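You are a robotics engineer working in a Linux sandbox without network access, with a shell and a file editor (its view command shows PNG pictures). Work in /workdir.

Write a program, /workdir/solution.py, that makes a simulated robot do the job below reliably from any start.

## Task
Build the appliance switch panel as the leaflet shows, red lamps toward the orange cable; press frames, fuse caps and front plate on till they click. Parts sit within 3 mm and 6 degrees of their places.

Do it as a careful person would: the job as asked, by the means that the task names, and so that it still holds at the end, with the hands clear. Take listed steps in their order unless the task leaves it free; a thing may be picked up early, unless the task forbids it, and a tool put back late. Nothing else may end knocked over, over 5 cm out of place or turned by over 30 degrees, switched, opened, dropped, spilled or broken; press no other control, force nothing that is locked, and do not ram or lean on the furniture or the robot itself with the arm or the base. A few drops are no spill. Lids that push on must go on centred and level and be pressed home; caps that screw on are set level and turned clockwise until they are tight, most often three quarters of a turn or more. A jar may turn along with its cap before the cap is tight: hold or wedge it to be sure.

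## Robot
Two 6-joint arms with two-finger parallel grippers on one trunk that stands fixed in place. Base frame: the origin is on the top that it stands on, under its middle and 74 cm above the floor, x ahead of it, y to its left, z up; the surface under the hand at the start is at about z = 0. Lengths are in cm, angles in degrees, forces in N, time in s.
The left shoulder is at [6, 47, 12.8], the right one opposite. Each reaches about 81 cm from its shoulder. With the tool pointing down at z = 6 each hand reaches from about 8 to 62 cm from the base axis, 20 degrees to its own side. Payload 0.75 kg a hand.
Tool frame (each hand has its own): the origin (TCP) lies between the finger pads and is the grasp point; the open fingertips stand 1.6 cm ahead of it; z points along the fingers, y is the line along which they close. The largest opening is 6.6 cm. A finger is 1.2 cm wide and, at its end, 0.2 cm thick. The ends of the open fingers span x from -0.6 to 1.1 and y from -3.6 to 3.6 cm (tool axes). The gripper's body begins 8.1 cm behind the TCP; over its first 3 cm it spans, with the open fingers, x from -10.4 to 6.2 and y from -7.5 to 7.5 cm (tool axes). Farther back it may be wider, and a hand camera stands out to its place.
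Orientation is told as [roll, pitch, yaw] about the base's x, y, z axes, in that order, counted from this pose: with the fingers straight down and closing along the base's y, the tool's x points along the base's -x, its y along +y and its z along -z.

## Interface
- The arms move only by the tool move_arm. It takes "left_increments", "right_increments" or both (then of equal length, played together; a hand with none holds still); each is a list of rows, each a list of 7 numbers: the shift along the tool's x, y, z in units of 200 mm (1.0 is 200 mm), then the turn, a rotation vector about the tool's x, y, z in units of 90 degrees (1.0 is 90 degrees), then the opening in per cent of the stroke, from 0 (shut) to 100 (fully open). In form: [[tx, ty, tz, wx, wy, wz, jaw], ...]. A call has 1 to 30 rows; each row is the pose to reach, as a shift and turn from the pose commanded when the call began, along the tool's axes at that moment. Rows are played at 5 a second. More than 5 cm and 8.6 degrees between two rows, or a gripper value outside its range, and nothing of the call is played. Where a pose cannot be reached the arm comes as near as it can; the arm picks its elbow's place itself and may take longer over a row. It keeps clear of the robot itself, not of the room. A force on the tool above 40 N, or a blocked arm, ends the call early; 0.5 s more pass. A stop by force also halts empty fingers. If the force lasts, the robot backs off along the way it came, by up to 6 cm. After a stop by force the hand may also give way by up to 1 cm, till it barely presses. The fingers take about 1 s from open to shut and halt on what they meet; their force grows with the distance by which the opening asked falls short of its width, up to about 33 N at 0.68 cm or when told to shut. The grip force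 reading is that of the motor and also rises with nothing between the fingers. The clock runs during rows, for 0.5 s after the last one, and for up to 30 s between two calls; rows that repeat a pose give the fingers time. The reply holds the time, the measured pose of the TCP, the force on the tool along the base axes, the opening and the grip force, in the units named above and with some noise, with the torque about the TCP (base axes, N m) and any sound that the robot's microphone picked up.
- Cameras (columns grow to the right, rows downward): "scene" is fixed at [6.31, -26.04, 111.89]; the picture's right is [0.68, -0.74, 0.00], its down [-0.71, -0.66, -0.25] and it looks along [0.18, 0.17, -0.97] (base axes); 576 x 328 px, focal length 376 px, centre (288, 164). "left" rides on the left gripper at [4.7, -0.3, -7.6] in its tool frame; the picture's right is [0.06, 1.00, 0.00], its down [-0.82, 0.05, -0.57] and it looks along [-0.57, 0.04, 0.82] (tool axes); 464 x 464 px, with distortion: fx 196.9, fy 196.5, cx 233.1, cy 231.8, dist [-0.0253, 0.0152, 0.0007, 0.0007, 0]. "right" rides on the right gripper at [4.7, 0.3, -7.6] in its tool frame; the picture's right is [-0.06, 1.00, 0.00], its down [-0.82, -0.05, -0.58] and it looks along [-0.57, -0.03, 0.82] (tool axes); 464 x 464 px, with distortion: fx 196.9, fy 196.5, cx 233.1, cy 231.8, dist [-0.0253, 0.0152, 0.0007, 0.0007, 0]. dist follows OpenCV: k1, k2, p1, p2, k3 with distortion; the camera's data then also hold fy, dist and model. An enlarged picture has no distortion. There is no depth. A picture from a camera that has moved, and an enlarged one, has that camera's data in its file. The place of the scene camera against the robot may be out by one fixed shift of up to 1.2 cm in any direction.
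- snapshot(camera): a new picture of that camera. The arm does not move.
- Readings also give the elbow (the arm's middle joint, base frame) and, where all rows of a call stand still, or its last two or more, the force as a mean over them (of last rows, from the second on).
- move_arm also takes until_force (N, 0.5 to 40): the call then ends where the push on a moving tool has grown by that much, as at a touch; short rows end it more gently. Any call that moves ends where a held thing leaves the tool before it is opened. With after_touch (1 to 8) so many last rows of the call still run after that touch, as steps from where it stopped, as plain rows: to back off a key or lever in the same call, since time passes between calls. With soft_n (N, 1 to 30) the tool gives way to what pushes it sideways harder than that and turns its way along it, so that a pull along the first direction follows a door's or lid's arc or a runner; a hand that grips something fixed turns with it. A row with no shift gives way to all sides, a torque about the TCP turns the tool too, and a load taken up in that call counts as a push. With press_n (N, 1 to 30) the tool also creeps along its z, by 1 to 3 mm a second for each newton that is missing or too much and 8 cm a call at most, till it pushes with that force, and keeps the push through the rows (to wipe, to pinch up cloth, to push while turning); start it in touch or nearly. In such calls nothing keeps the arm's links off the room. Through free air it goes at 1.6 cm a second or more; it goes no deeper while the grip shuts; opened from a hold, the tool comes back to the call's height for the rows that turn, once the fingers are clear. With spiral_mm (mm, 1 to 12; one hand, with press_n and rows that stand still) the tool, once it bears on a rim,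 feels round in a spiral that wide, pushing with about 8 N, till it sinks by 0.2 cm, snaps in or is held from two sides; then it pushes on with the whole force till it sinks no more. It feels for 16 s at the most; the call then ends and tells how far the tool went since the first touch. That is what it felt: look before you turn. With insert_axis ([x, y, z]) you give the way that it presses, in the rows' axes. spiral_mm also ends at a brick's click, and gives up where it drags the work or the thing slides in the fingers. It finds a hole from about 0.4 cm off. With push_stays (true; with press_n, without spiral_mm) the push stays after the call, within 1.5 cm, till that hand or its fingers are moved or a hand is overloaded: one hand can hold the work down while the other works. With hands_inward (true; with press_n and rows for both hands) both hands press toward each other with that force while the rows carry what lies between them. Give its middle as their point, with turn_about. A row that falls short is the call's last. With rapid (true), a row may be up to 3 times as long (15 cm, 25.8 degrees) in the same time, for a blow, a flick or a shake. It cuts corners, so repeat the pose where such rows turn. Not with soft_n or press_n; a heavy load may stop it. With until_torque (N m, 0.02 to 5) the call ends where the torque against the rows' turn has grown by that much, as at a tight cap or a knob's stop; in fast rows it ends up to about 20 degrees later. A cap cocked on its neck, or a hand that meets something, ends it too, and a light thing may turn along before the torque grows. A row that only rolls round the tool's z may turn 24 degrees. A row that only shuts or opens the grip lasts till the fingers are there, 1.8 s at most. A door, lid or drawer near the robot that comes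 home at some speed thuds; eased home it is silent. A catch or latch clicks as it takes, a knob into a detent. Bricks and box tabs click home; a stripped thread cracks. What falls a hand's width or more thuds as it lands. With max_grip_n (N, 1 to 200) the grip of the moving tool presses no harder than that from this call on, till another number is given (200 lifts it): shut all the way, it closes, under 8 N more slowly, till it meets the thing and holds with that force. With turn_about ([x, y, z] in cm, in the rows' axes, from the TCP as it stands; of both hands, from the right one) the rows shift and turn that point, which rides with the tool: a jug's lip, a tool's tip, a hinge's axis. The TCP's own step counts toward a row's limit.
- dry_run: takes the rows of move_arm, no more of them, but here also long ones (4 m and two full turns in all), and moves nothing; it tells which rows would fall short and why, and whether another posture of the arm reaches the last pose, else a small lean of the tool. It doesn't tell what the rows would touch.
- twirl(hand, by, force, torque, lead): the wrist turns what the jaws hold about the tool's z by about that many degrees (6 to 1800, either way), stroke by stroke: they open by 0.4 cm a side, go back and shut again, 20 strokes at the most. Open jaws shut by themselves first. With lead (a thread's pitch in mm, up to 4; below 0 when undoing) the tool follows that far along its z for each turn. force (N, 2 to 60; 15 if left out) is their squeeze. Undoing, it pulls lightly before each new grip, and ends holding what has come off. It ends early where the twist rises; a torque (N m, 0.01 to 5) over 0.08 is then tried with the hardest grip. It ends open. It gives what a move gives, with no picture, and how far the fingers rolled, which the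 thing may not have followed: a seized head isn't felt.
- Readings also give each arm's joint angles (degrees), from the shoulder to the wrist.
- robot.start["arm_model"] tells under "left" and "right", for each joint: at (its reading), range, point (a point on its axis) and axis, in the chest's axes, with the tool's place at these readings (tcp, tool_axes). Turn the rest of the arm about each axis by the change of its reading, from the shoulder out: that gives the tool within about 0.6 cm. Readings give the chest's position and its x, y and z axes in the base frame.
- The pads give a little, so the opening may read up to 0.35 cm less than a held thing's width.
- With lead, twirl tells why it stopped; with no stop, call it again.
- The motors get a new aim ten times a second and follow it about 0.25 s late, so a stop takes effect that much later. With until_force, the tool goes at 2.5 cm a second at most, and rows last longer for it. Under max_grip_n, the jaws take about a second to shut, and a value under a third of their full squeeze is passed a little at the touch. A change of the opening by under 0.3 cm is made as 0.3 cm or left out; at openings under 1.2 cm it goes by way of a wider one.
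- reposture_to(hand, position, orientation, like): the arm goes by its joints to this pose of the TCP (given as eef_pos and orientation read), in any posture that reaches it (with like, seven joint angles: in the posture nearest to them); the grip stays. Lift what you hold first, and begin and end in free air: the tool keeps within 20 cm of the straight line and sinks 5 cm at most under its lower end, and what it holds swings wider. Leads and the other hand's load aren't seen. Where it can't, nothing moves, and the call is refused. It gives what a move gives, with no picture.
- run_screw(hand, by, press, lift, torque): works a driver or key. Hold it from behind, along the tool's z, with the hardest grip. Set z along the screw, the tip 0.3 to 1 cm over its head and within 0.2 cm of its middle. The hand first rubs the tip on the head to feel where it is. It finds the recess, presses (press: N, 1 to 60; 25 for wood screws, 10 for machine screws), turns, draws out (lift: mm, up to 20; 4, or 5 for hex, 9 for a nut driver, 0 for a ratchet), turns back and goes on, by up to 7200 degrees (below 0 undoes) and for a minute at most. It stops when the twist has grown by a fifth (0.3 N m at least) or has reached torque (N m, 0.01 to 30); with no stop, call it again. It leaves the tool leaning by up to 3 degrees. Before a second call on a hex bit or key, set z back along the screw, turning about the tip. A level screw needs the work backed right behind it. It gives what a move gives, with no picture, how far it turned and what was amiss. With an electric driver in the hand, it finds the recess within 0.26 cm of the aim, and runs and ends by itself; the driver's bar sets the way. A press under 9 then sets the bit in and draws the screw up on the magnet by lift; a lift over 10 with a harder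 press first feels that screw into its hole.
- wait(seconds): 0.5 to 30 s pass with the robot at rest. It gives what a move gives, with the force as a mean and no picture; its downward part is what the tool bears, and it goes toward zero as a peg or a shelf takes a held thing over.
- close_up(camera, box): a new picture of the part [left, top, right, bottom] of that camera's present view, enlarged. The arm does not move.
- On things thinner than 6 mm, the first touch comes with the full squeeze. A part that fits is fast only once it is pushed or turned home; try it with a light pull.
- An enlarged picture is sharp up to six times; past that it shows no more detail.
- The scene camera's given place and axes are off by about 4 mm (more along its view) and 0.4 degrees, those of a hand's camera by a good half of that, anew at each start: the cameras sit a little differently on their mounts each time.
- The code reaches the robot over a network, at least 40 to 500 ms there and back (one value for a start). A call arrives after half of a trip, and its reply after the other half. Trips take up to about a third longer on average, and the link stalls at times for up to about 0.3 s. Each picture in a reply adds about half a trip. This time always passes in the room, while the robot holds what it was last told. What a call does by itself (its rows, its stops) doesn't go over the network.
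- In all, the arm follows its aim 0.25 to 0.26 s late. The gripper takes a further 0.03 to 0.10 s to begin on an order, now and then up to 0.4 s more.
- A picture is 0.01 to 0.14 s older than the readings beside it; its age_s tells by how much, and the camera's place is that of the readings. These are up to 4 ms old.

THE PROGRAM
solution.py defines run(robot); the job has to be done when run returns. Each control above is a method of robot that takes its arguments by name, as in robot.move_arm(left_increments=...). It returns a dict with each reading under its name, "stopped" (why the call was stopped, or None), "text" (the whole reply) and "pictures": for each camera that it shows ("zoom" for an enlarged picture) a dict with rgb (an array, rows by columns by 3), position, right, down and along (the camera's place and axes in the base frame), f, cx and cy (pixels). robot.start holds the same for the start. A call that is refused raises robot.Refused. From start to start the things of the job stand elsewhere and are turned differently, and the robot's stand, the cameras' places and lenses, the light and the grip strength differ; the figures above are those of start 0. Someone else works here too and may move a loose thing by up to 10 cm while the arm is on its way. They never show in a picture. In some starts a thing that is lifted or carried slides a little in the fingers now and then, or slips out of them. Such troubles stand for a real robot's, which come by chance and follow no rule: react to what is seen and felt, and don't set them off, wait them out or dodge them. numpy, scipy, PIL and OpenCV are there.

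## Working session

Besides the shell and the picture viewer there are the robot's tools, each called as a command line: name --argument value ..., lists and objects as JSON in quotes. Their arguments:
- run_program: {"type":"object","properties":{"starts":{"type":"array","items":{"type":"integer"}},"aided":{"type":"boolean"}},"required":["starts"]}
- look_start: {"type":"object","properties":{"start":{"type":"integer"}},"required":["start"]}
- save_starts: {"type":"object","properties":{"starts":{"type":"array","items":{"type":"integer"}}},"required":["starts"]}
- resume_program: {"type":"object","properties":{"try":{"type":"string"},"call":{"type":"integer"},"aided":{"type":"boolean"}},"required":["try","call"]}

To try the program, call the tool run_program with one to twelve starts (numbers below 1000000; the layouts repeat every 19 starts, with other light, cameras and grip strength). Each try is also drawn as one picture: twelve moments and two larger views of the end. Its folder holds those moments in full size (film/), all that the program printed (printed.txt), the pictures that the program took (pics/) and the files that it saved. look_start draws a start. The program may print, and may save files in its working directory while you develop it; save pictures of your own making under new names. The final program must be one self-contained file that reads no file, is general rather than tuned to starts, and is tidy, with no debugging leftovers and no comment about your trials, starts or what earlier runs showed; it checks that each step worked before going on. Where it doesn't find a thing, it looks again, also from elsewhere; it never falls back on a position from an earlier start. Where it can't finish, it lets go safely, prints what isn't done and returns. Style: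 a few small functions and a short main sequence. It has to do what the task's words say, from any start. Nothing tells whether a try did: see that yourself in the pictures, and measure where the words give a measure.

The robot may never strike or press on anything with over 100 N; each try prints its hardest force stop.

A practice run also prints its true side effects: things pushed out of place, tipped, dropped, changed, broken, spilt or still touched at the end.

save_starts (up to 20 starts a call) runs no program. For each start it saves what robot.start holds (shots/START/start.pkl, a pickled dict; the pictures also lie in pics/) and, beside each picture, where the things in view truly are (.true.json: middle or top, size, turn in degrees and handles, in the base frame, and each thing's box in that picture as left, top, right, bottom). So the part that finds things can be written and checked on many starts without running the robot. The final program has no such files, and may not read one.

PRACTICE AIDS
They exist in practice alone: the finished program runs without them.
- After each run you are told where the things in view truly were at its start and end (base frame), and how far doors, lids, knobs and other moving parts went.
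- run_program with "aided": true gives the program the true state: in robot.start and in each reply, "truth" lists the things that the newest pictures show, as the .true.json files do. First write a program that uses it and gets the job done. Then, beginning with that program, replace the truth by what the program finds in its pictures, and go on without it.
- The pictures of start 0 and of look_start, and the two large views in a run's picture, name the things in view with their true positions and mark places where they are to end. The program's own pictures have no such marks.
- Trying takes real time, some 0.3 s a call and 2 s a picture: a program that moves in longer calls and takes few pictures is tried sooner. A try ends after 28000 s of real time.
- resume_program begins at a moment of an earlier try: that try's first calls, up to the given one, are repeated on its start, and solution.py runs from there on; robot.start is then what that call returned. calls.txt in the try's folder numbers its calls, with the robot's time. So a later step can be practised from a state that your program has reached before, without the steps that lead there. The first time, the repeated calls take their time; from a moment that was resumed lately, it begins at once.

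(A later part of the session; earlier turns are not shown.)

run_program --starts '[0]' --aided true

```text
start 0: the program ran to its end; ended at 2 s after 6 calls; force stops 0; side effects: none; picture: runs/003_start0/film.png
truly, at the start (base frame, cm): fridge switch module middle [24.0, 22.5, 3.1], turned -33.0 degrees; fuse module middle [34.3, -24.0, 3.3], turned -86.0 degrees; cartridge fuse middle [23.0, -25.1, 2.5], turned -90.0 degrees; hood switch module middle [28.0, 5.9, 3.1], turned -122.0 degrees; fuse module middle [31.2, -49.8, 3.3], turned -121.0 degrees; cartridge fuse middle [23.0, -32.3, 2.5], turned -90.0 degrees; washer switch module middle [14.9, -5.2, 1.9], turned 76.0 degrees; fuse module middle [34.5, -29.1, 3.3], turned -72.0 degrees; cartridge fuse middle [23.0, -28.7, 2.5], turned -90.0 degrees; hob switch module middle [21.6, 33.1, 3.1], turned 55.0 degrees; fuse module middle [47.5, -32.2, 3.3], turned 90.0 degrees; cartridge fuse middle [23.0, -35.9, 2.5], turned -90.0 degrees; grid frame middle [45.5, 12.0, 2.3], turned -90.0 degrees; grid frame middle [36.7, 12.0, 2.3], turned -90.0 degrees; fuse cap middle [27.7, -24.0, 2.1], turned -90.0 degrees; fuse cap middle [27.7, -29.2, 2.1], turned -90.0 degrees
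truly, at the end (base frame, cm): fridge switch module middle [24.0, 22.5, 3.1], turned -33.0 degrees; fuse module middle [34.3, -24.0, 3.3], turned -86.0 degrees; cartridge fuse middle [23.0, -25.1, 2.5], turned -90.0 degrees; hood switch module middle [28.0, 5.9, 3.1], turned -122.0 degrees; fuse module middle [31.2, -49.8, 3.3], turned -121.0 degrees; cartridge fuse middle [23.0, -32.3, 2.5], turned -90.0 degrees; washer switch module middle [14.9, -5.2, 1.9], turned 76.0 degrees; fuse module middle [34.5, -29.1, 3.3], turned -72.0 degrees; cartridge fuse middle [23.0, -28.7, 2.5], turned -90.0 degrees; hob switch module middle [21.6, 33.1, 3.1], turned 55.0 degrees; fuse module middle [47.5, -32.2, 3.3], turned 90.0 degrees; cartridge fuse middle [23.0, -35.9, 2.5], turned -90.0 degrees; grid frame middle [45.5, 12.0, 2.3], turned -90.0 degrees; grid frame middle [36.7, 12.0, 2.3], turned -90.0 degrees; fuse cap middle [27.7, -24.0, 2.1], turned -90.0 degrees; fuse cap middle [27.7, -29.2, 2.1], turned -90.0 degrees
[{'name': 'fridge switch module', 'centre': [24.0, 22.5, 3.1], 'size': [2.5, 5.0, 3.7], 'yaw': -33.0, 'tilt': 0, 'foot_top_z': [1.2, 4.9]}, {'name': 'fuse module', 'centre': [34.3, -24.0, 3.3], 'size': [2.5, 5.0, 4.1], 'yaw': -86.0, 'tilt': 0, 'foot_top_z': [1.2, 5.3]}, {'name': 'cartridge fuse', 'centre': [23.0, -25.1, 2.5], 'size': [0.6, 0.6, 2.5], 'yaw': -90.0, 'tilt': 0, 'foot_top_z': [1.2, 3.7]}, {'name': 'hood switch module', 'centre': [28.0, 5.9, 3.1], 'size': [2.5, 5.0, 3.7], 'yaw': -122.0, 'tilt': 0, 'foot_top_z': [1.2, 4.9]}, {'name': 'fuse module', 'centre': [31.2, -49.8, 3.3], 'size': [2.5, 5.0, 4.1], 'yaw': -121.0, 'tilt': 0, 'foot_top_z': [1.2, 5.3]}, {'name': 'cartridge fuse', 'centre': [23.0, -32.3, 2.5], 'size': [0.6, 0.6, 2.5], 'yaw':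 -90.0, 'tilt': 0, 'foot_top_z': [1.2, 3.7]}, {'name': 'washer switch module', 'centre': [14.9, -5.2, 1.9], 'size': [2.5, 5.0, 3.7], 'yaw': 76.0, 'tilt': 0, 'foot_top_z': [0.0, 3.7]}, {'name': 'fuse module', 'centre': [34.5, -29.1, 3.3], 'size': [2.5, 5.0, 4.1], 'yaw': -72.0, 'tilt': 0, 'foot_top_z': [1.2, 5.3]}, {'name': 'cartridge fuse', 'centre': [23.0, -28.7, 2.5], 'size': [0.6, 0.6, 2.5], 'yaw': -90.0, 'tilt': 0, 'foot_top_z': [1.2, 3.7]}, {'name': 'hob switch module', 'centre': [21.6, 33.1, 3.1], 'size': [2.5, 5.0, 3.7], 'yaw': 55.0, 'tilt': 0, 'foot_top_z': [1.2, 4.9]}, {'name': 'fuse module', 'centre': [47.5, -32.2, 3.3], 'size': [2.5, 5.0, 4.1], 'yaw': 90.0, 'tilt': 0, 'foot_top_z': [1.2, 5.3]}, {'name': 'cartridge fuse', 'centre': [23.0, -35.9, 2.5], 'size': [0.6, 0.6, 2.5], 'yaw': -90.0, 'tilt': 0, 'foot_top_z': [1.2, 3.7]}, {'name': 'grid frame', 'centre': [45.5, 12.0, 2.3], 'size': [13.4, 5.7, 0.6], 'yaw': -90.0, 'tilt': 0, 'foot_top_z': [2.0, 2.6]}, {'name': 'grid frame', 'centre': [36.7, 12.0, 2.3], 'size': [13.4, 5.7, 0.6], 'yaw': -90.0, 'tilt': 0, 'foot_top_z': [2.0, 2.6]}, {'name': 'fuse cap', 'centre': [27.7, -24.0, 2.1], 'size': [1.6, 1.6, 1.7], 'yaw': -90.0, 'tilt': 0, 'foot_top_z': [1.2, 2.9]}, {'name': 'fuse cap', 'centre': [27.7, -29.2, 2.1], 'size': [1.6, 1.6, 1.7], 'yaw': -90.0, 'tilt': 0, 'foot_top_z': [1.2, 2.9]}]
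['Refused', 'start']
2.05 times; it has an f, cx and cy of its own
{'position': array([  6.31, -26.04, 111.89]), 'right': array([ 0.6776, -0.7354,  0.    ]), 'down': array([-0.7126, -0.6566, -0.2472]), 'along': array([ 0.1818,  0.1675, -0.969 ]), 'f': 769.8, 'cx': 89.2, 'cy': 336.2, 'age_s': 0.045, 'rgb': (328, 576, 3)}
2.30 times; it has an f, cx and cy of its own
```

```bash
cd /workdir; ls -R runs/003_start0; cat runs/003_start0/calls.txt; sed -n 150,400p truth_all.txt | grep -v "cartridge"
```

```text
runs/003_start0:
calls.txt
film
film.png
pics
printed.txt
solution.py

runs/003_start0/film:
00_0s.png
01_0s.png
02_0s.png
03_0s.png
04_0s.png
05_0s.png
06_2s.png
07_2s.png
08_2s.png
09_2s.png
10_2s.png
11_2s.png

runs/003_start0/pics:
000_left.json
000_left.png
000_right.json
000_right.png
000_scene.json
000_scene.png
001_zoom.json
001_zoom.png
002_zoom.json
002_zoom.png
003_zoom.json
003_zoom.png
004_zoom.json
004_zoom.png
005_zoom.json
005_zoom.png
006_zoom.json
006_zoom.png
1 0.2 s close_up
2 0.6 s close_up
3 0.9 s close_up
4 1.3 s close_up
5 1.7 s close_up
6 2.1 s close_up
    grid frame [45.5, 22.0, 2.3] [13.4, 5.7, 0.6] -90.0 0 [2.0, 2.6] 
    hob switch module [19.7, 1.0, 3.1] [2.5, 5.0, 3.7] 58.0 0 [1.2, 4.9] 
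    hood switch module [19.9, 11.5, 3.1] [2.5, 5.0, 3.7] -60.0 0 [1.2, 4.9] 
    washer switch module [16.5, 26.9, 1.2] [2.5, 5.0, 3.7] 167.0 86 [-0.1, 2.6] 
== start 9 [34.38, 7.78, 23.11] [37.37, -23.53, 23.31] [  9.97 -92.48  46.03] 450.6 196.9 196.9 [6.0, 47.0, -4.8] [0.0, 0.01, 12.8]
    fridge switch module [17.3, -3.1, 1.9] [2.5, 5.0, 3.7] 14.0 0 [0.0, 3.7] 
    front plate [45.5, -32.5, 3.9] [14.6, 14.6, 1.3] -90.0 0 [3.2, 4.5] 
    fuse cap [27.7, -29.6, 2.1] [1.6, 1.6, 1.7] -90.0 0 [1.2, 2.9] 
    fuse cap [27.7, -24.4, 2.1] [1.6, 1.6, 1.7] -90.0 0 [1.2, 2.9] 
    fuse cap [27.7, -19.2, 2.1] [1.6, 1.6, 1.7] -90.0 0 [1.2, 2.9] 
    fuse cap [27.7, -14.0, 2.1] [1.6, 1.6, 1.7] -90.0 0 [1.2, 2.9] 
    fuse module [31.1, -32.5, 3.3] [2.5, 5.0, 4.1] 0.0 0 [1.2, 5.3] 
    fuse module [33.4, -25.6, 3.3] [2.5, 5.0, 4.1] 113.0 0 [1.2, 5.3] 
    fuse module [33.9, -19.6, 3.3] [2.5, 5.0, 4.1] -89.0 0 [1.2, 5.3] 
    fuse module [34.3, -14.0, 3.3] [2.5, 5.0, 4.1] -86.0 0 [1.2, 5.3] 
    grid frame [36.7, 22.0, 2.3] [13.4, 5.7, 0.6] -90.0 0 [2.0, 2.6] 
    grid frame [45.5, 22.0, 2.3] [13.4, 5.7, 0.6] -90.0 0 [2.0, 2.6] 
    hob switch module [22.2, 22.4, 3.1] [2.5, 5.0, 3.7] 93.0 0 [1.2, 4.9] 
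    hood switch module [23.7, 18.0, 3.1] [2.5, 5.0, 3.7] -81.0 0 [1.2, 4.9] 
    washer switch module [13.5, 16.8, 1.9] [2.5, 5.0, 3.7] -19.0 0 [0.0, 3.7] 
== start 10 [28.82, 0.86, 23.09] [35.64, -32.41, 23.36] [-3.14 51.46 91.75] 387.5 196.9 196.9 [6.0, 47.0, -4.8] [-0.01, -0.0, 12.8]
    fridge switch module [29.2, 33.8, 3.1] [2.5, 5.0, 3.7] -165.0 0 [1.2, 4.9] 
    fuse cap [27.7, -29.2, 2.1] [1.6, 1.6, 1.7] -90.0 0 [1.2, 2.9] 
    fuse cap [27.7, -24.0, 2.1] [1.6, 1.6, 1.7] -90.0 0 [1.2, 2.9] 
    fuse module [33.9, -23.4, 3.3] [2.5, 5.0, 4.1] -177.0 0 [1.2, 5.3] 
    fuse module [34.5, -38.1, 3.3] [2.5, 5.0, 4.1] 9.0 0 [1.2, 5.3] 
    fuse module [35.1, -30.9, 3.3] [2.5, 5.0, 4.1] -99.0 0 [1.2, 5.3] 
    fuse module [42.1, -31.2, 3.3] [2.5, 5.0, 4.1] -42.0 0 [1.2, 5.3] 
    grid frame [36.7, 12.0, 2.3] [13.4, 5.7, 0.6] -90.0 0 [2.0, 2.6] 
    grid frame [45.5, 12.0, 2.3] [13.4, 5.7, 0.6] -90.0 0 [2.0, 2.6] 
    hob switch module [15.7, 30.0, 1.2] [2.5, 5.0, 3.7] 148.0 86 [-0.1, 2.6] 
    hood switch module [21.4, 20.2, 3.1] [2.5, 5.0, 3.7] 83.0 0 [1.2, 4.9] 
    washer switch module [14.5, -14.9, 1.9] [2.5, 5.0, 3.7] -13.0 0 [0.0, 3.7] 
== start 11 [39.48, 47.03, 20.3] [32.05, -37.25, 34.06] [  5.81 -95.12  60.3 ] 418.6 196.9 196.9 [6.0, 47.0, -4.8] [0.01, -0.01, 12.79]
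    fridge switch module [15.7, 0.4, 1.9] [2.5, 5.0, 3.7] -18.0 0 [0.0, 3.7] 
    fuse cap [27.7, -29.2, 2.1] [1.6, 1.6, 1.7] -90.0 0 [1.2, 2.9] 
    fuse cap [27.7, -24.0, 2.1] [1.6, 1.6, 1.7] -90.0 0 [1.2, 2.9] 
    fuse module [30.5, -49.9, 3.3] [2.5, 5.0, 4.1] 69.0 0 [1.2, 5.3] 
    fuse module [34.1, -43.0, 3.3] [2.5, 5.0, 4.1] -95.0 0 [1.2, 5.3] 
    fuse module [34.3, -24.0, 3.3] [2.5, 5.0, 4.1] -86.0 0 [1.2, 5.3] 
    fuse module [43.7, -31.4, 3.3] [2.5, 5.0, 4.1] -117.0 0 [1.2, 5.3] 
    grid frame [36.7, 12.0, 2.3] [13.4, 5.7, 0.6] -90.0 0 [2.0, 2.6] 
    grid frame [45.5, 12.0, 2.3] [13.4, 5.7, 0.6] -90.0 0 [2.0, 2.6] 
    hob switch module [17.6, 27.2, 2.4] [2.5, 5.0, 3.7] 84.0 23 [-0.3, 5.1] 
    hood switch module [26.5, 9.1, 3.1] [2.5, 5.0, 3.7] -130.0 0 [1.2, 4.9] 
    washer switch module [16.1, 11.9, 1.9] [2.5, 5.0, 3.7] 166.0 0 [0.0, 3.7] 
== start 12 [32.78, 13.16, 26.91] [32.69, -13.16, 23.22] [  8.2   -0.89 113.56] 386.2 196.9 196.9 [6.0, 47.0, -4.8] [-0.01, 0.0, 12.79]
    fridge switch module [22.8, 40.1, 3.1] [2.5, 5.0, 3.7] -1.0 0 [1.2, 4.9] 
    fuse cap [27.7, -19.2, 2.1] [1.6, 1.6, 1.7] -90.0 0 [1.2, 2.9] 
    fuse cap [27.7, -14.0, 2.1] [1.6, 1.6, 1.7] -90.0 0 [1.2, 2.9] 
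    fuse module [30.3, -38.1, 3.3] [2.5, 5.0, 4.1] 21.0 0 [1.2, 5.3] 
    fuse module [32.5, -14.2, 3.3] [2.5, 5.0, 4.1] 32.0 0 [1.2, 5.3] 
    fuse module [33.8, -24.3, 3.3] [2.5, 5.0, 4.1] -69.0 0 [1.2, 5.3] 
    fuse module [33.9, -19.6, 3.3] [2.5, 5.0, 4.1] -89.0 0 [1.2, 5.3] 
    grid frame [36.7, 22.0, 2.3] [13.4, 5.7, 0.6] -90.0 0 [2.0, 2.6] 
    grid frame [45.5, 22.0, 2.3] [13.4, 5.7, 0.6] -90.0 0 [2.0, 2.6] 
    hob switch module [17.2, 30.4, 2.4] [2.5, 5.0, 3.7] -73.0 18 [-0.2, 5.0] 
    hood switch module [28.0, 40.0, 3.1] [2.5, 5.0, 3.7] 11.0 0 [1.2, 4.9] 
    washer switch module [16.0, 17.0, 2.3] [2.5, 5.0, 3.7] -96.0 76 [-0.5, 5.2] 
== start 13 [27.55, 8.58, 27.56] [32.25, -14.24, 23.22] [-20.82  13.31 138.7 ] 450.6 196.9 196.9 [6.0, 47.0, -4.8] [0.0, -0.01, 12.8]
    fridge switch module [20.0, 32.7, 3.1] [2.5, 5.0, 3.7] -72.0 0 [1.2, 4.9] 
    fuse cap [27.7, -19.2, 2.1] [1.6, 1.6, 1.7] -90.0 0 [1.2, 2.9] 
    fuse cap [27.7, -14.0, 2.1] [1.6, 1.6, 1.7] -90.0 0 [1.2, 2.9] 
    fuse module [31.8, -34.5, 3.3] [2.5, 5.0, 4.1] -160.0 0 [1.2, 5.3] 
    fuse module [33.9, -19.6, 3.3] [2.5, 5.0, 4.1] -89.0 0 [1.2, 5.3] 
    fuse module [34.3, -25.2, 3.3] [2.5, 5.0, 4.1] -92.0 0 [1.2, 5.3] 
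    fuse module [34.3, -14.0, 3.3] [2.5, 5.0, 4.1] -86.0 0 [1.2, 5.3] 
    grid frame [36.7, 22.0, 2.3] [13.4, 5.7, 0.6] -90.0 0 [2.0, 2.6] 
    grid frame [45.5, 22.0, 2.3] [13.4, 5.7, 0.6] -90.0 0 [2.0, 2.6] 
    hob switch module [16.8, 17.9, 2.3] [2.5, 5.0, 3.7] -100.0 76 [-0.5, 5.2] 
    hood switch module [23.7, 24.7, 3.1] [2.5, 5.0, 3.7] -94.0 0 [1.2, 4.9] 
    washer switch module [13.1, -3.6, 1.9] [2.5, 5.0, 3.7] -15.0 0 [0.0, 3.7] 
== start 14 [34.33, 8.04, 23.15] [32.13, -14.66, 23.31] [  7.68   0.7  113.5 ] 358.7 196.9 196.9 [6.0, 47.0, -4.8] [-0.0, 0.02, 12.79]
    fridge switch module [16.0, 22.9, 1.9] [2.5, 5.0, 3.7] 111.0 0 [0.0, 3.7] 
    fuse cap [26.2, -12.2, 2.1] [1.6, 1.6, 1.7] 2.0 0 [1.2, 2.9] 
    fuse cap [27.7, -19.2, 2.1] [1.6, 1.6, 1.7] -90.0 0 [1.2, 2.9] 
    fuse module [33.9, -19.6, 3.3] [2.5, 5.0, 4.1] -89.0 0 [1.2, 5.3] 
    fuse module [34.3, -25.2, 3.3] [2.5, 5.0, 4.1] -92.0 0 [1.2, 5.3] 
    fuse module [34.3, -14.0, 3.3] [2.5, 5.0, 4.1] -86.0 0 [1.2, 5.3] 
    fuse module [49.0, -22.1, 3.3] [2.5, 5.0, 4.1] -82.0 0 [1.2, 5.3] 
    grid frame [36.7, 22.0, 2.3] [13.4, 5.7, 0.6] -90.0 0 [2.0, 2.6] 
    grid frame [45.5, 22.0, 2.3] [13.4, 5.7, 0.6] -90.0 0 [2.0, 2.6] 
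    hob switch module [16.2, 7.8, 1.9] [2.5, 5.0, 3.7] 101.0 0 [0.0, 3.7] 
    hood switch module [23.2, 33.0, 3.1] [2.5, 5.0, 3.7] -159.0 0 [1.2, 4.9] 
    washer switch module [28.3, 24.5, 3.1] [2.5, 5.0, 3.7] 154.0 0 [1.2, 4.9] 
== start 15 [33.28, 11.58, 23.16] [30.89, -16.91, 23.29] [  7.78  14.74 109.49] 396.2 196.9 196.9 [6.0, 47.0, -4.8] [-0.0, -0.0, 12.8]
    fridge switch module [16.7, 3.8, 1.9] [2.5, 5.0, 3.7] 12.0 0 [0.0, 3.7] 
    fuse cap [27.7, -14.2, 2.1] [1.6, 1.6, 1.7] -90.0 0 [1.2, 2.9] 
    fuse cap [27.7, -9.0, 2.1] [1.6, 1.6, 1.7] -90.0 0 [1.2, 2.9] 
    fuse module [30.5, -31.3, 3.3] [2.5, 5.0, 4.1] 37.0 0 [1.2, 5.3] 
    fuse module [33.9, -25.8, 3.3] [2.5, 5.0, 4.1] -95.0 0 [1.2, 5.3] 
    fuse module [34.3, -20.2, 3.3] [2.5, 5.0, 4.1] -92.0 0 [1.2, 5.3] 
    fuse module [35.2, -11.8, 3.3] [2.5, 5.0, 4.1] 88.0 0 [1.2, 5.3] 
    grid frame [36.7, 27.0, 2.3] [13.4, 5.7, 0.6] -90.0 0 [2.0, 2.6] 
    grid frame [45.5, 27.0, 2.3] [13.4, 5.7, 0.6] -90.0 0 [2.0, 2.6] 
    hob switch module [16.4, 22.6, 1.9] [2.5, 5.0, 3.7] 157.0 0 [0.0, 3.7] 
    hood switch module [26.4, 22.2, 3.1] [2.5, 5.0, 3.7] 88.0 0 [1.2, 4.9] 
    washer switch module [15.8, 31.5, 1.9] [2.5, 5.0, 3.7] -116.0 0 [0.0, 3.7] 
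== start 16 [27.96, 7.06, 28.06] [35.58, -21.7, 23.29] [  1.72  11.44 109.82] 439.9 196.9 196.9 [6.0, 47.0, -4.8] [0.0, -0.01, 12.81]
    fridge switch module [15.4, -6.9, 1.2] [2.5, 5.0, 3.7] 29.0 86 [-0.1, 2.6] 
    fuse cap [27.7, -19.2, 2.1] [1.6, 1.6, 1.7] -90.0 0 [1.2, 2.9] 
    fuse cap [27.7, -14.0, 2.1] [1.6, 1.6, 1.7] -90.0 0 [1.2, 2.9] 
    fuse module [31.1, -37.5, 3.3] [2.5, 5.0, 4.1] -158.0 0 [1.2, 5.3] 
    fuse module [34.8, -28.5, 3.3] [2.5, 5.0, 4.1] -2.0 0 [1.2, 5.3] 
    fuse module [39.8, -21.4, 3.3] [2.5, 5.0, 4.1] 0.0 0 [1.2, 5.3] 
    fuse module [45.8, -21.8, 3.3] [2.5, 5.0, 4.1] 80.0 0 [1.2, 5.3] 
    grid frame [36.7, 22.0, 2.3] [13.4, 5.7, 0.6] -90.0 0 [2.0, 2.6] 
    grid frame [45.5, 22.0, 2.3] [13.4, 5.7, 0.6] -90.0 0 [2.0, 2.6] 
    hob switch module [17.7, 26.9, 2.4] [2.5, 5.0, 3.7] -90.0 23 [-0.3, 5.1] 
    hood switch module [16.9, 34.3, 1.9] [2.5, 5.0, 3.7] 78.0 0 [0.0, 3.7] 
    washer switch module [15.7, 9.9, 1.2] [2.5, 5.0, 3.7] -35.0 86 [-0.1, 2.6] 
== start 17 [28.79, 1.3, 23.11] [40.49, -39.78, 27.62] [ -1.66 -20.58 112.12] 397.7 196.9 196.9 [6.0, 47.0, -4.8] [-0.0, 0.0, 12.78]
    fridge switch module [16.3, 11.7, 1.9] [2.5, 5.0, 3.7] -144.0 0 [0.0, 3.7] 
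    front plate [45.5, -42.5, 3.9] [14.6, 14.6, 1.3] -90.0 0 [3.2, 4.5] 
    fuse cap [27.7, -39.6, 2.1] [1.6, 1.6, 1.7] -90.0 0 [1.2, 2.9] 
    fuse cap [27.7, -34.4, 2.1] [1.6, 1.6, 1.7] -90.0 0 [1.2, 2.9] 
    fuse cap [27.7, -29.2, 2.1] [1.6, 1.6, 1.7] -90.0 0 [1.2, 2.9] 
    fuse cap [27.7, -24.0, 2.1] [1.6, 1.6, 1.7] -90.0 0 [1.2, 2.9] 
    fuse module [32.6, -42.3, 3.3] [2.5, 5.0, 4.1] 44.0 0 [1.2, 5.3] 
    fuse module [33.5, -48.7, 3.3] [2.5, 5.0, 4.1] -87.0 0 [1.2, 5.3] 
    fuse module [34.3, -24.0, 3.3] [2.5, 5.0, 4.1] -86.0 0 [1.2, 5.3] 
    fuse module [35.1, -33.8, 3.3] [2.5, 5.0, 4.1] 11.0 0 [1.2, 5.3] 
    grid frame [36.7, 12.0, 2.3] [13.4, 5.7, 0.6] -90.0 0 [2.0, 2.6] 
    grid frame [45.5, 12.0, 2.3] [13.4, 5.7, 0.6] -90.0 0 [2.0, 2.6] 
    hob switch module [15.9, -2.8, 1.2] [2.5, 5.0, 3.7] -55.0 86 [-0.1, 2.6] 
    hood switch module [26.7, 28.0, 3.1] [2.5, 5.0, 3.7] -35.0 0 [1.2, 4.9] 
    washer switch module [29.7, 14.0, 3.1] [2.5, 5.0, 3.7] 11.0 0 [1.2, 4.9] 
== start 18 [39.59, 47.11, 20.35] [32.04, -32.4, 32.77] [ -9.48 -14.57 117.06] 444.0 196.9 196.9 [6.0, 47.0, -4.8] [-0.01, -0.0, 12.8]
    fridge switch module [15.0, -0.3, 1.9] [2.5, 5.0, 3.7] -164.0 0 [0.0, 3.7] 
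    fuse cap [27.7, -29.2, 2.1] [1.6, 1.6, 1.7] -90.0 0 [1.2, 2.9] 
    fuse cap [27.7, -24.0, 2.1] [1.6, 1.6, 1.7] -90.0 0 [1.2, 2.9] 
    fuse module [31.4, -44.7, 3.3] [2.5, 5.0, 4.1] -31.0 0 [1.2, 5.3] 
    fuse module [33.9, -29.6, 3.3] [2.5, 5.0, 4.1] -89.0 0 [1.2, 5.3] 
    fuse module [34.3, -35.2, 3.3] [2.5, 5.0, 4.1] -92.0 0 [1.2, 5.3] 
    fuse module [36.4, -24.6, 3.3] [2.5, 5.0, 4.1] -118.0 0 [1.2, 5.3] 
    grid frame [36.7, 12.0, 2.3] [13.4, 5.7, 0.6] -90.0 0 [2.0, 2.6] 
    grid frame [45.5, 12.0, 2.3] [13.4, 5.7, 0.6] -90.0 0 [2.0, 2.6] 
    hob switch module [14.6, 25.7, 1.2] [2.5, 5.0, 3.7] 17.0 86 [-0.1, 2.6] 
    hood switch module [30.0, 30.0, 3.1] [2.5, 5.0, 3.7] -11.0 0 [1.2, 4.9] 
    washer switch module [21.7, 6.8, 3.1] [2.5, 5.0, 3.7] 74.0 0 [1.2, 4.9] 
```

View /workdir/runs/003_start0/film.png

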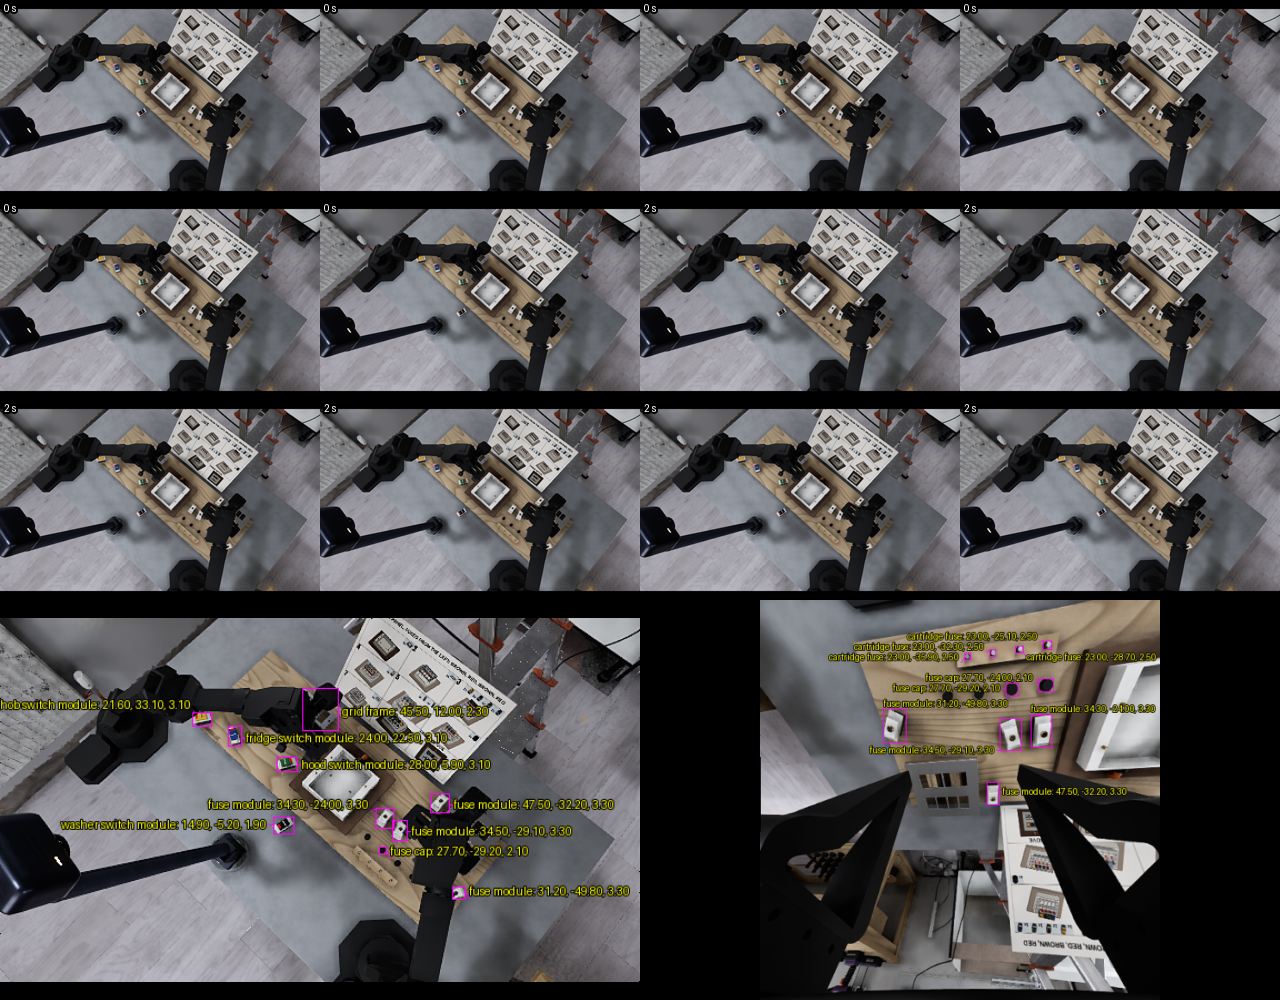

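```bash
cd /workdir; cat > mont.py <<'EOF'
import sys, cv2, numpy as np
def mont(files, out, cols=3, scale=1.0, label=True):
    ims=[]
    for f in files:
        im=cv2.imread(f) if isinstance(f,str) else f
        im=cv2.resize(im,None,fx=scale,fy=scale,interpolation=cv2.INTER_CUBIC if scale>1 else cv2.INTER_AREA)
        if label and isinstance(f,str): cv2.putText(im,f.split('/')[-1][:-4],(3,14),cv2.FONT_HERSHEY_SIMPLEX,0.5,(0,255,255),1)
        ims.append(im)
    h=max(i.shape[0] for i in ims); w=max(i.shape[1] for i in ims)
    rows=(len(ims)+cols-1)//cols
    M=np.zeros((rows*h,cols*w,3),np.uint8)
    for k,i in enumerate(ims):
        r,c=divmod(k,cols); M[r*h:r*h+i.shape[0],c*w:c*w+i.shape[1]]=i
    cv2.imwrite(out,M)
if __name__=='__main__':
    mont(sys.argv[4:],sys.argv[1],int(sys.argv[2]),float(sys.argv[3]))
EOF
python3 mont.py pics/m.png 3 1.0 runs/003_start0/pics/00[1-6]_zoom.png
```

```text
(no output)
```

View /workdir/pics/m.png

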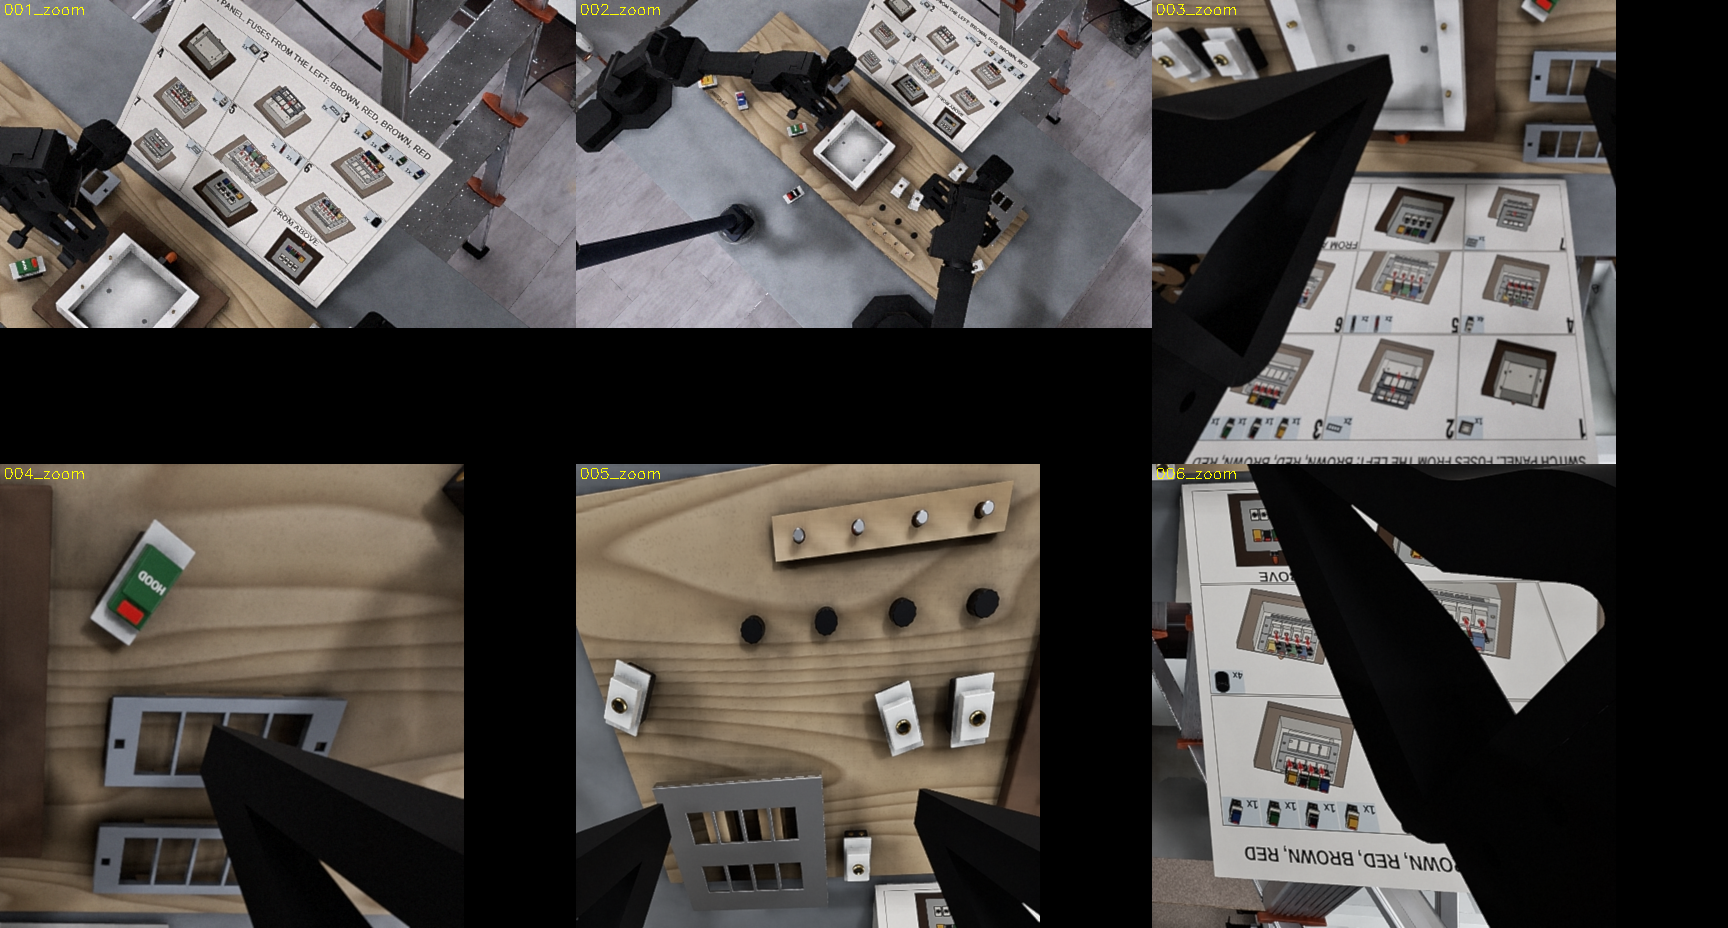

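```bash
cd /workdir; python3 - <<'EOF'
from mont import mont
import cv2
ims=[]
for s in range(19):
    im=cv2.imread(f'shots/{s}/pics/000_scene.png'); cv2.putText(im,str(s),(3,24),cv2.FONT_HERSHEY_SIMPLEX,0.8,(0,255,255),2); ims.append(im)
mont(ims[:12],'pics/m.png',3)
mont(ims[12:],'pics/m2.png',3)
EOF
```

```text
(no output)
```

View /workdir/pics/m.png

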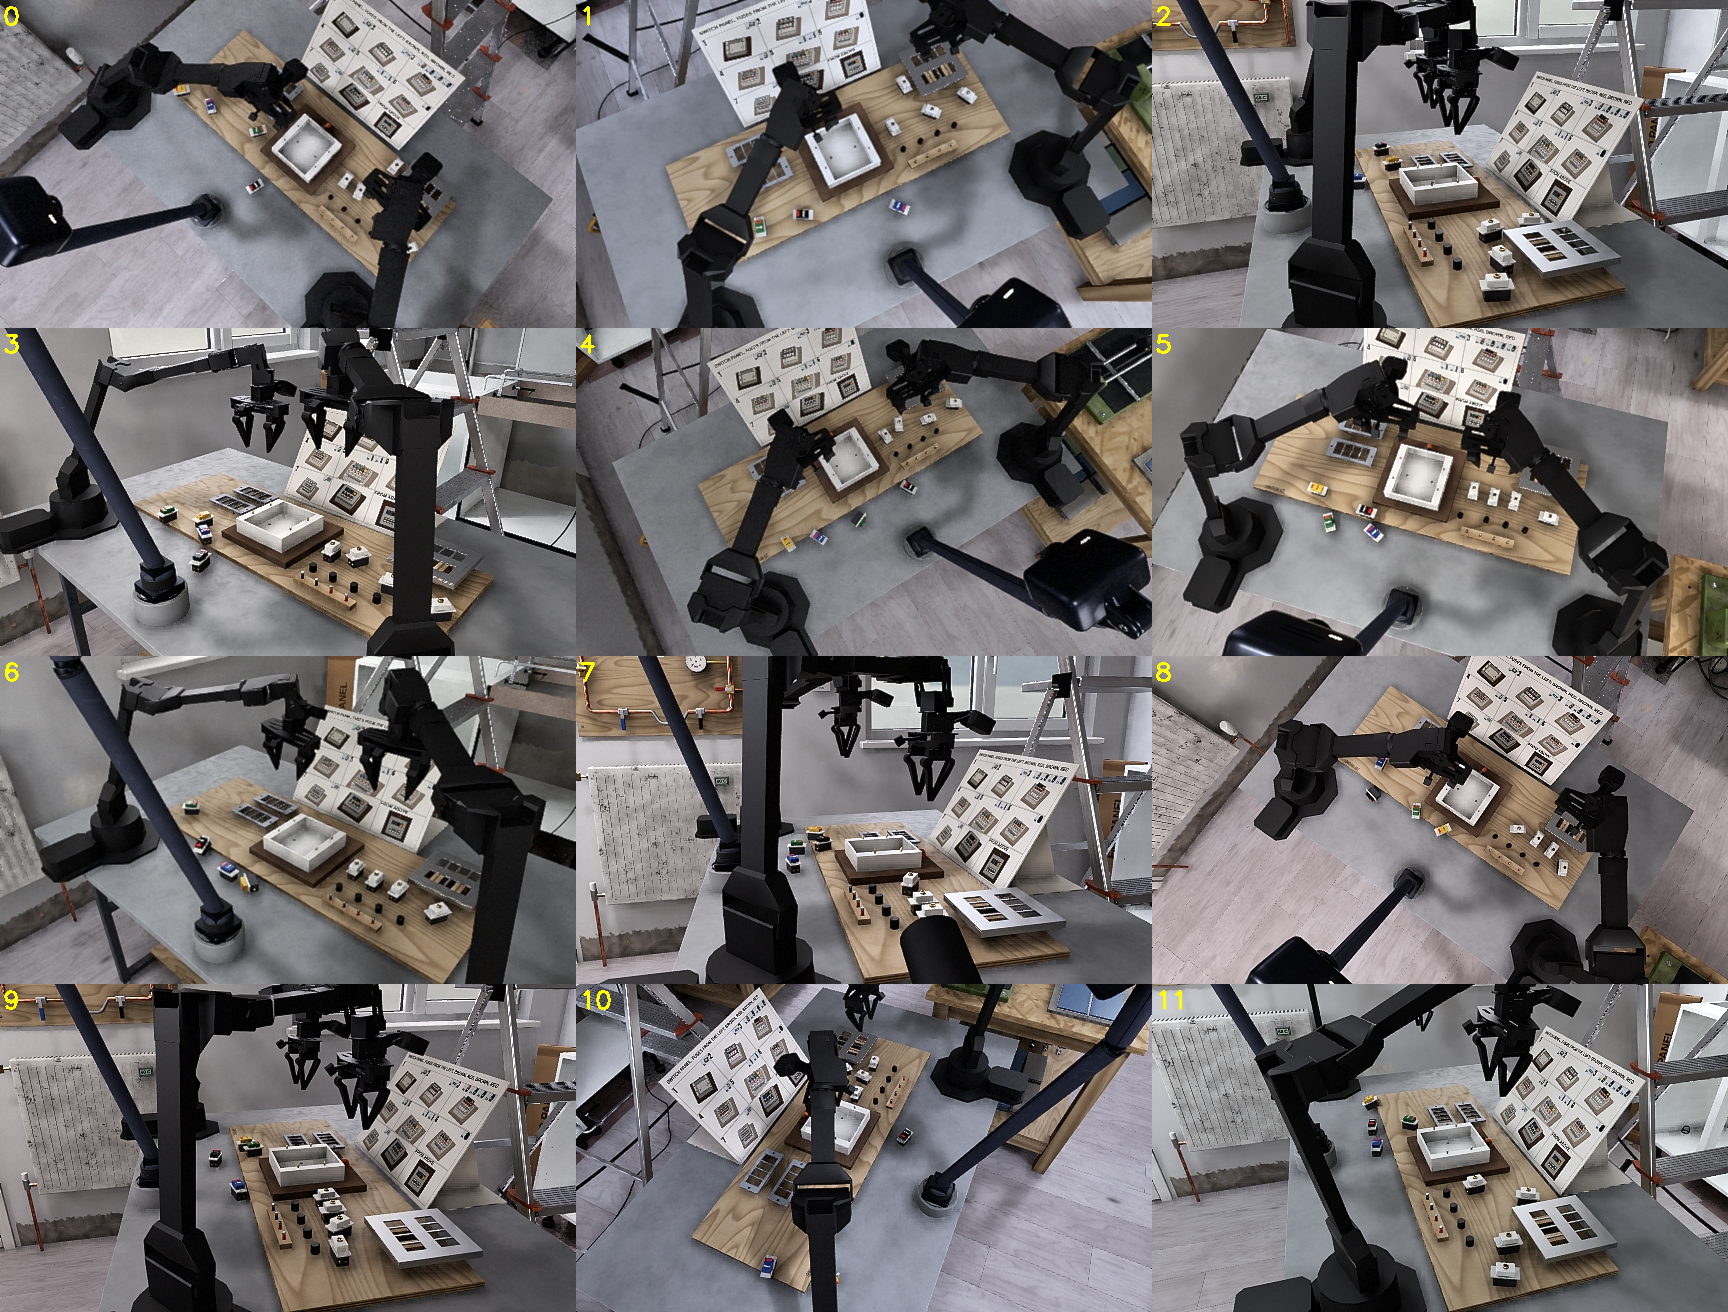

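```bash
cd /workdir; cat > solution.py <<'EOF'
import numpy as np, time, os, pickle
from scipy.spatial.transform import Rotation as Rot
R0=np.diag([-1.,1,-1])
def ori(r,p,y): return Rot.from_euler('xyz',[r,p,y],degrees=True).as_matrix()@R0
class Arm:
    def __init__(s,robot,name):
        s.robot=robot; s.name=name; s.last=robot.start
        s.p=np.array(s.last[name+'_eef_pos']); s.R=ori(*s.last[name+'_orientation']); s.jaw=100
    def move(s,p,R,jaw=None,hold=2,**kw):
        if jaw is not None: s.jaw=jaw
        d=s.R.T@(np.array(p,float)-s.p); w=Rot.from_matrix(s.R.T@R).as_rotvec()
        n=int(max(1,np.ceil(np.linalg.norm(d)/3),np.ceil(np.degrees(np.linalg.norm(w))/8)))
        rows=[list(d*k/n/20)+list(np.degrees(w)*k/n/90)+[s.jaw] for k in range(1,n+1)]
        rows+= [rows[-1]]*hold
        t=time.time()
        s.last=getattr(s.robot,'move_arm')(**{s.name+'_increments':[[float(x) for x in r] for r in rows]},**kw)
        s.p=np.array(p,float); s.R=R
        print(s.name,'cmd',p,'->',s.last[s.name+'_eef_pos'],s.last[s.name+'_orientation'],s.last[s.name+'_contact_force'],s.last['stopped'],list(s.last['pictures']),'real %.1f'%(time.time()-t), s.last['time'])
        return s.last
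def run(robot):
    print(os.getcwd(), os.listdir('.'), os.path.exists('/workdir/mont.py'), os.cpu_count())
    L=Arm(robot,'left'); Rr=Arm(robot,'right')
    r=L.move([36,4,24],ori(0,-20,0)); print(r['text'])
    t=time.time(); robot.snapshot(camera='left'); print(time.time()-t)
    r=L.move([44,1,27],ori(0,-30,0))
    t=time.time(); robot.close_up(camera='left',box=[80,0,400,320]); print(time.time()-t)
    r=L.move([44,1,22],ori(0,-40,0))
    r=L.move([44,-7,32],ori(0,-30,0))
    r=L.move([36,1,20],ori(0,0,0))
    r=L.move([38,1,18],ori(0,20,0))
    r=L.move([38,1,18],ori(0,20,0),jaw=30)
    r=L.move([38,1,18],ori(0,20,0),jaw=0)
    print(r['text'])
EOF
```

```text
(no output)
```

run_program --starts '[1]'

```text
start 1: the program ran to its end; ended at 14 s after 10 calls; force stops 0; side effects: none; picture: runs/004_start1/film.png
truly, at the start (base frame, cm): fridge switch module middle [14.1, -5.8, 1.9], turned 131.0 degrees; fuse module middle [34.3, -14.0, 3.3], turned -86.0 degrees; cartridge fuse middle [23.0, -15.1, 2.5], turned -90.0 degrees; hood switch module middle [24.8, 28.1, 3.1], turned -105.0 degrees; fuse module middle [33.6, -25.5, 3.3], turned -49.0 degrees; washer switch module middle [22.9, 17.2, 3.1], turned -27.0 degrees; fuse module middle [44.0, -22.5, 3.3], turned 93.0 degrees; fuse module middle [33.5, -36.6, 3.3], turned -65.0 degrees; grid frame middle [45.5, 22.0, 2.3], turned -90.0 degrees; grid frame middle [36.7, 22.0, 2.3], turned -90.0 degrees; fuse cap middle [27.7, -14.0, 2.1], turned -90.0 degrees; fuse cap middle [27.7, -19.2, 2.1], turned -90.0 degrees; fuse cap middle [27.7, -24.4, 2.1], turned -90.0 degrees; fuse cap middle [27.7, -29.6, 2.1], turned -90.0 degrees; front plate middle [45.5, -32.5, 3.9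], turned -90.0 degrees; switch box middle [34.5, 1.0, 4.3], turned -90.0 degrees
truly, at the end (base frame, cm): fridge switch module middle [14.1, -5.8, 1.9], turned 131.0 degrees; fuse module middle [34.3, -14.0, 3.3], turned -86.0 degrees; hood switch module middle [24.8, 28.1, 3.1], turned -105.0 degrees; fuse module middle [33.6, -25.5, 3.3], turned -49.0 degrees; washer switch module middle [22.9, 17.2, 3.1], turned -27.0 degrees; fuse module middle [44.0, -22.5, 3.3], turned 93.0 degrees; fuse module middle [33.5, -36.6, 3.3], turned -65.0 degrees; grid frame middle [45.5, 22.0, 2.3], turned -90.0 degrees; grid frame middle [36.7, 22.0, 2.3], turned -90.0 degrees; fuse cap middle [27.7, -14.0, 2.1], turned -90.0 degrees; fuse cap middle [27.7, -19.2, 2.1], turned -90.0 degrees; fuse cap middle [27.7, -24.4, 2.1], turned -90.0 degrees; fuse cap middle [27.7, -29.6, 2.1], turned -90.0 degrees; front plate middle [45.5, -32.5, 3.9], turned -90.0 degrees; switch box middle [34.5, 1.0, 4.3], turned -90.0 degrees; switch kit board middle [35.5, 1.0, 2.1], turned -90.0 degrees
 True 2
left cmd [36, 4, 24] -> [36.03, 3.85, 23.33] [0.6, -19.4, -0.1] [5.4, -8.9, 3.8] None [] real 1.2 1.6
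time: 1.6
left_eef_pos: [36.03, 3.85, 23.33]
left_orientation: [0.6, -19.4, -0.1]
left_contact_force: [5.4, -8.9, 3.8]
left_mean force: [4.87, -8.98, 3.87]
left_wrist_torque: [0.16, 0.13, 0.01]
left_opening: 6.6
left_grasp_force: 0.0
left_joint angles: [61.6, 29.4, 0.0, 48.8, -17.2, 92.7, 59.4]
left_elbow: [15.5, 29.5, 36.0]
right_eef_pos: [39.68, -27.78, 23.27]
right_orientation: [-0.4, 0.7, 0.2]
right_contact_force: [1.4, 1.5, 0.3]
right_mean force: [1.25, 0.5, 0.43]
right_wrist_torque: [-0.05, -0.01, 0.0]
right_opening: 6.6
right_grasp_force: 0.0
right_joint angles: [29.7, 6.1, 0.0, 81.6, 0.1, 93.2, 29.5]
right_elbow: [13.91, -42.51, 42.0]
left joints allow a turn about the tool's z of: [230.0, -110.0]
chest position: [0.02, 0.02, 12.81]
chest axes: [[1.0, 0.0, 0.0], [0.0, 1.0, 0.0], [0.0, 0.0, 1.0]]
0.945772647857666
left cmd [44, 1, 27] -> [41.01, 2.06, 26.09] [-0.2, -26.5, -0.2] [-2.3, 4.5, -1.8] None [] real 1.0 3.1
0.7777230739593506
left cmd [44, 1, 22] -> [40.97, 1.99, 19.94] [1.1, -36.0, -0.4] [4.4, -10.5, 1.6] None [] real 1.3 5.0
left cmd [44, -7, 32] -> [41.25, -0.6, 24.59] [-0.3, -33.3, 0.5] [-2.0, 4.0, -1.1] None [] real 1.2 6.1
left cmd [36, 1, 20] -> [33.78, 7.2, 11.27] [0.7, -2.8, 0.1] [5.4, -7.4, 0.5] None [] real 1.8 8.5
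left cmd [38, 1, 18] -> [35.89, 7.41, 10.3] [-0.3, 16.6, -0.1] [-5.2, 7.2, -1.3] None [] real 1.3 10.2
left cmd [38, 1, 18] -> [35.88, 7.4, 10.32] [-0.1, 16.8, -0.1] [-0.6, 1.5, 1.0] None [] real 1.6 12.1
left cmd [38, 1, 18] -> [35.89, 7.4, 10.31] [-0.1, 16.8, -0.1] [-1.3, 1.3, 0.2] None [] real 1.2 13.8
time: 13.8
left_eef_pos: [35.89, 7.4, 10.31]
left_orientation: [-0.1, 16.8, -0.1]
left_contact_force: [-1.3, 1.3, 0.2]
left_mean force: [-1.82, 2.01, 0.57]
left_wrist_torque: [0.09, 0.08, -0.03]
left_opening: 0.0
left_grasp_force: 23.6
left_joint angles: [48.0, 38.8, 0.0, 57.0, 12.5, 95.4, 47.8]
left_elbow: [21.71, 29.59, 32.49]
right_eef_pos: [39.66, -27.79, 23.28]
right_orientation: [-0.3, 0.8, 0.2]
right_contact_force: [1.4, 1.0, -0.3]
right_mean force: [0.68, 0.39, 0.01]
right_wrist_torque: [-0.06, -0.02, 0.0]
right_opening: 6.6
right_grasp_force: 0.0
right_joint angles: [29.7, 6.0, 0.0, 81.6, 0.1, 93.2, 29.5]
right_elbow: [13.91, -42.51, 42.0]
left joints allow a turn about the tool's z of: [220.0, -120.0]
chest position: [0.02, 0.02, 12.81]
chest axes: [[1.0, 0.0, 0.0], [0.0, 1.0, 0.0], [0.0, 0.0, 1.0]]
```

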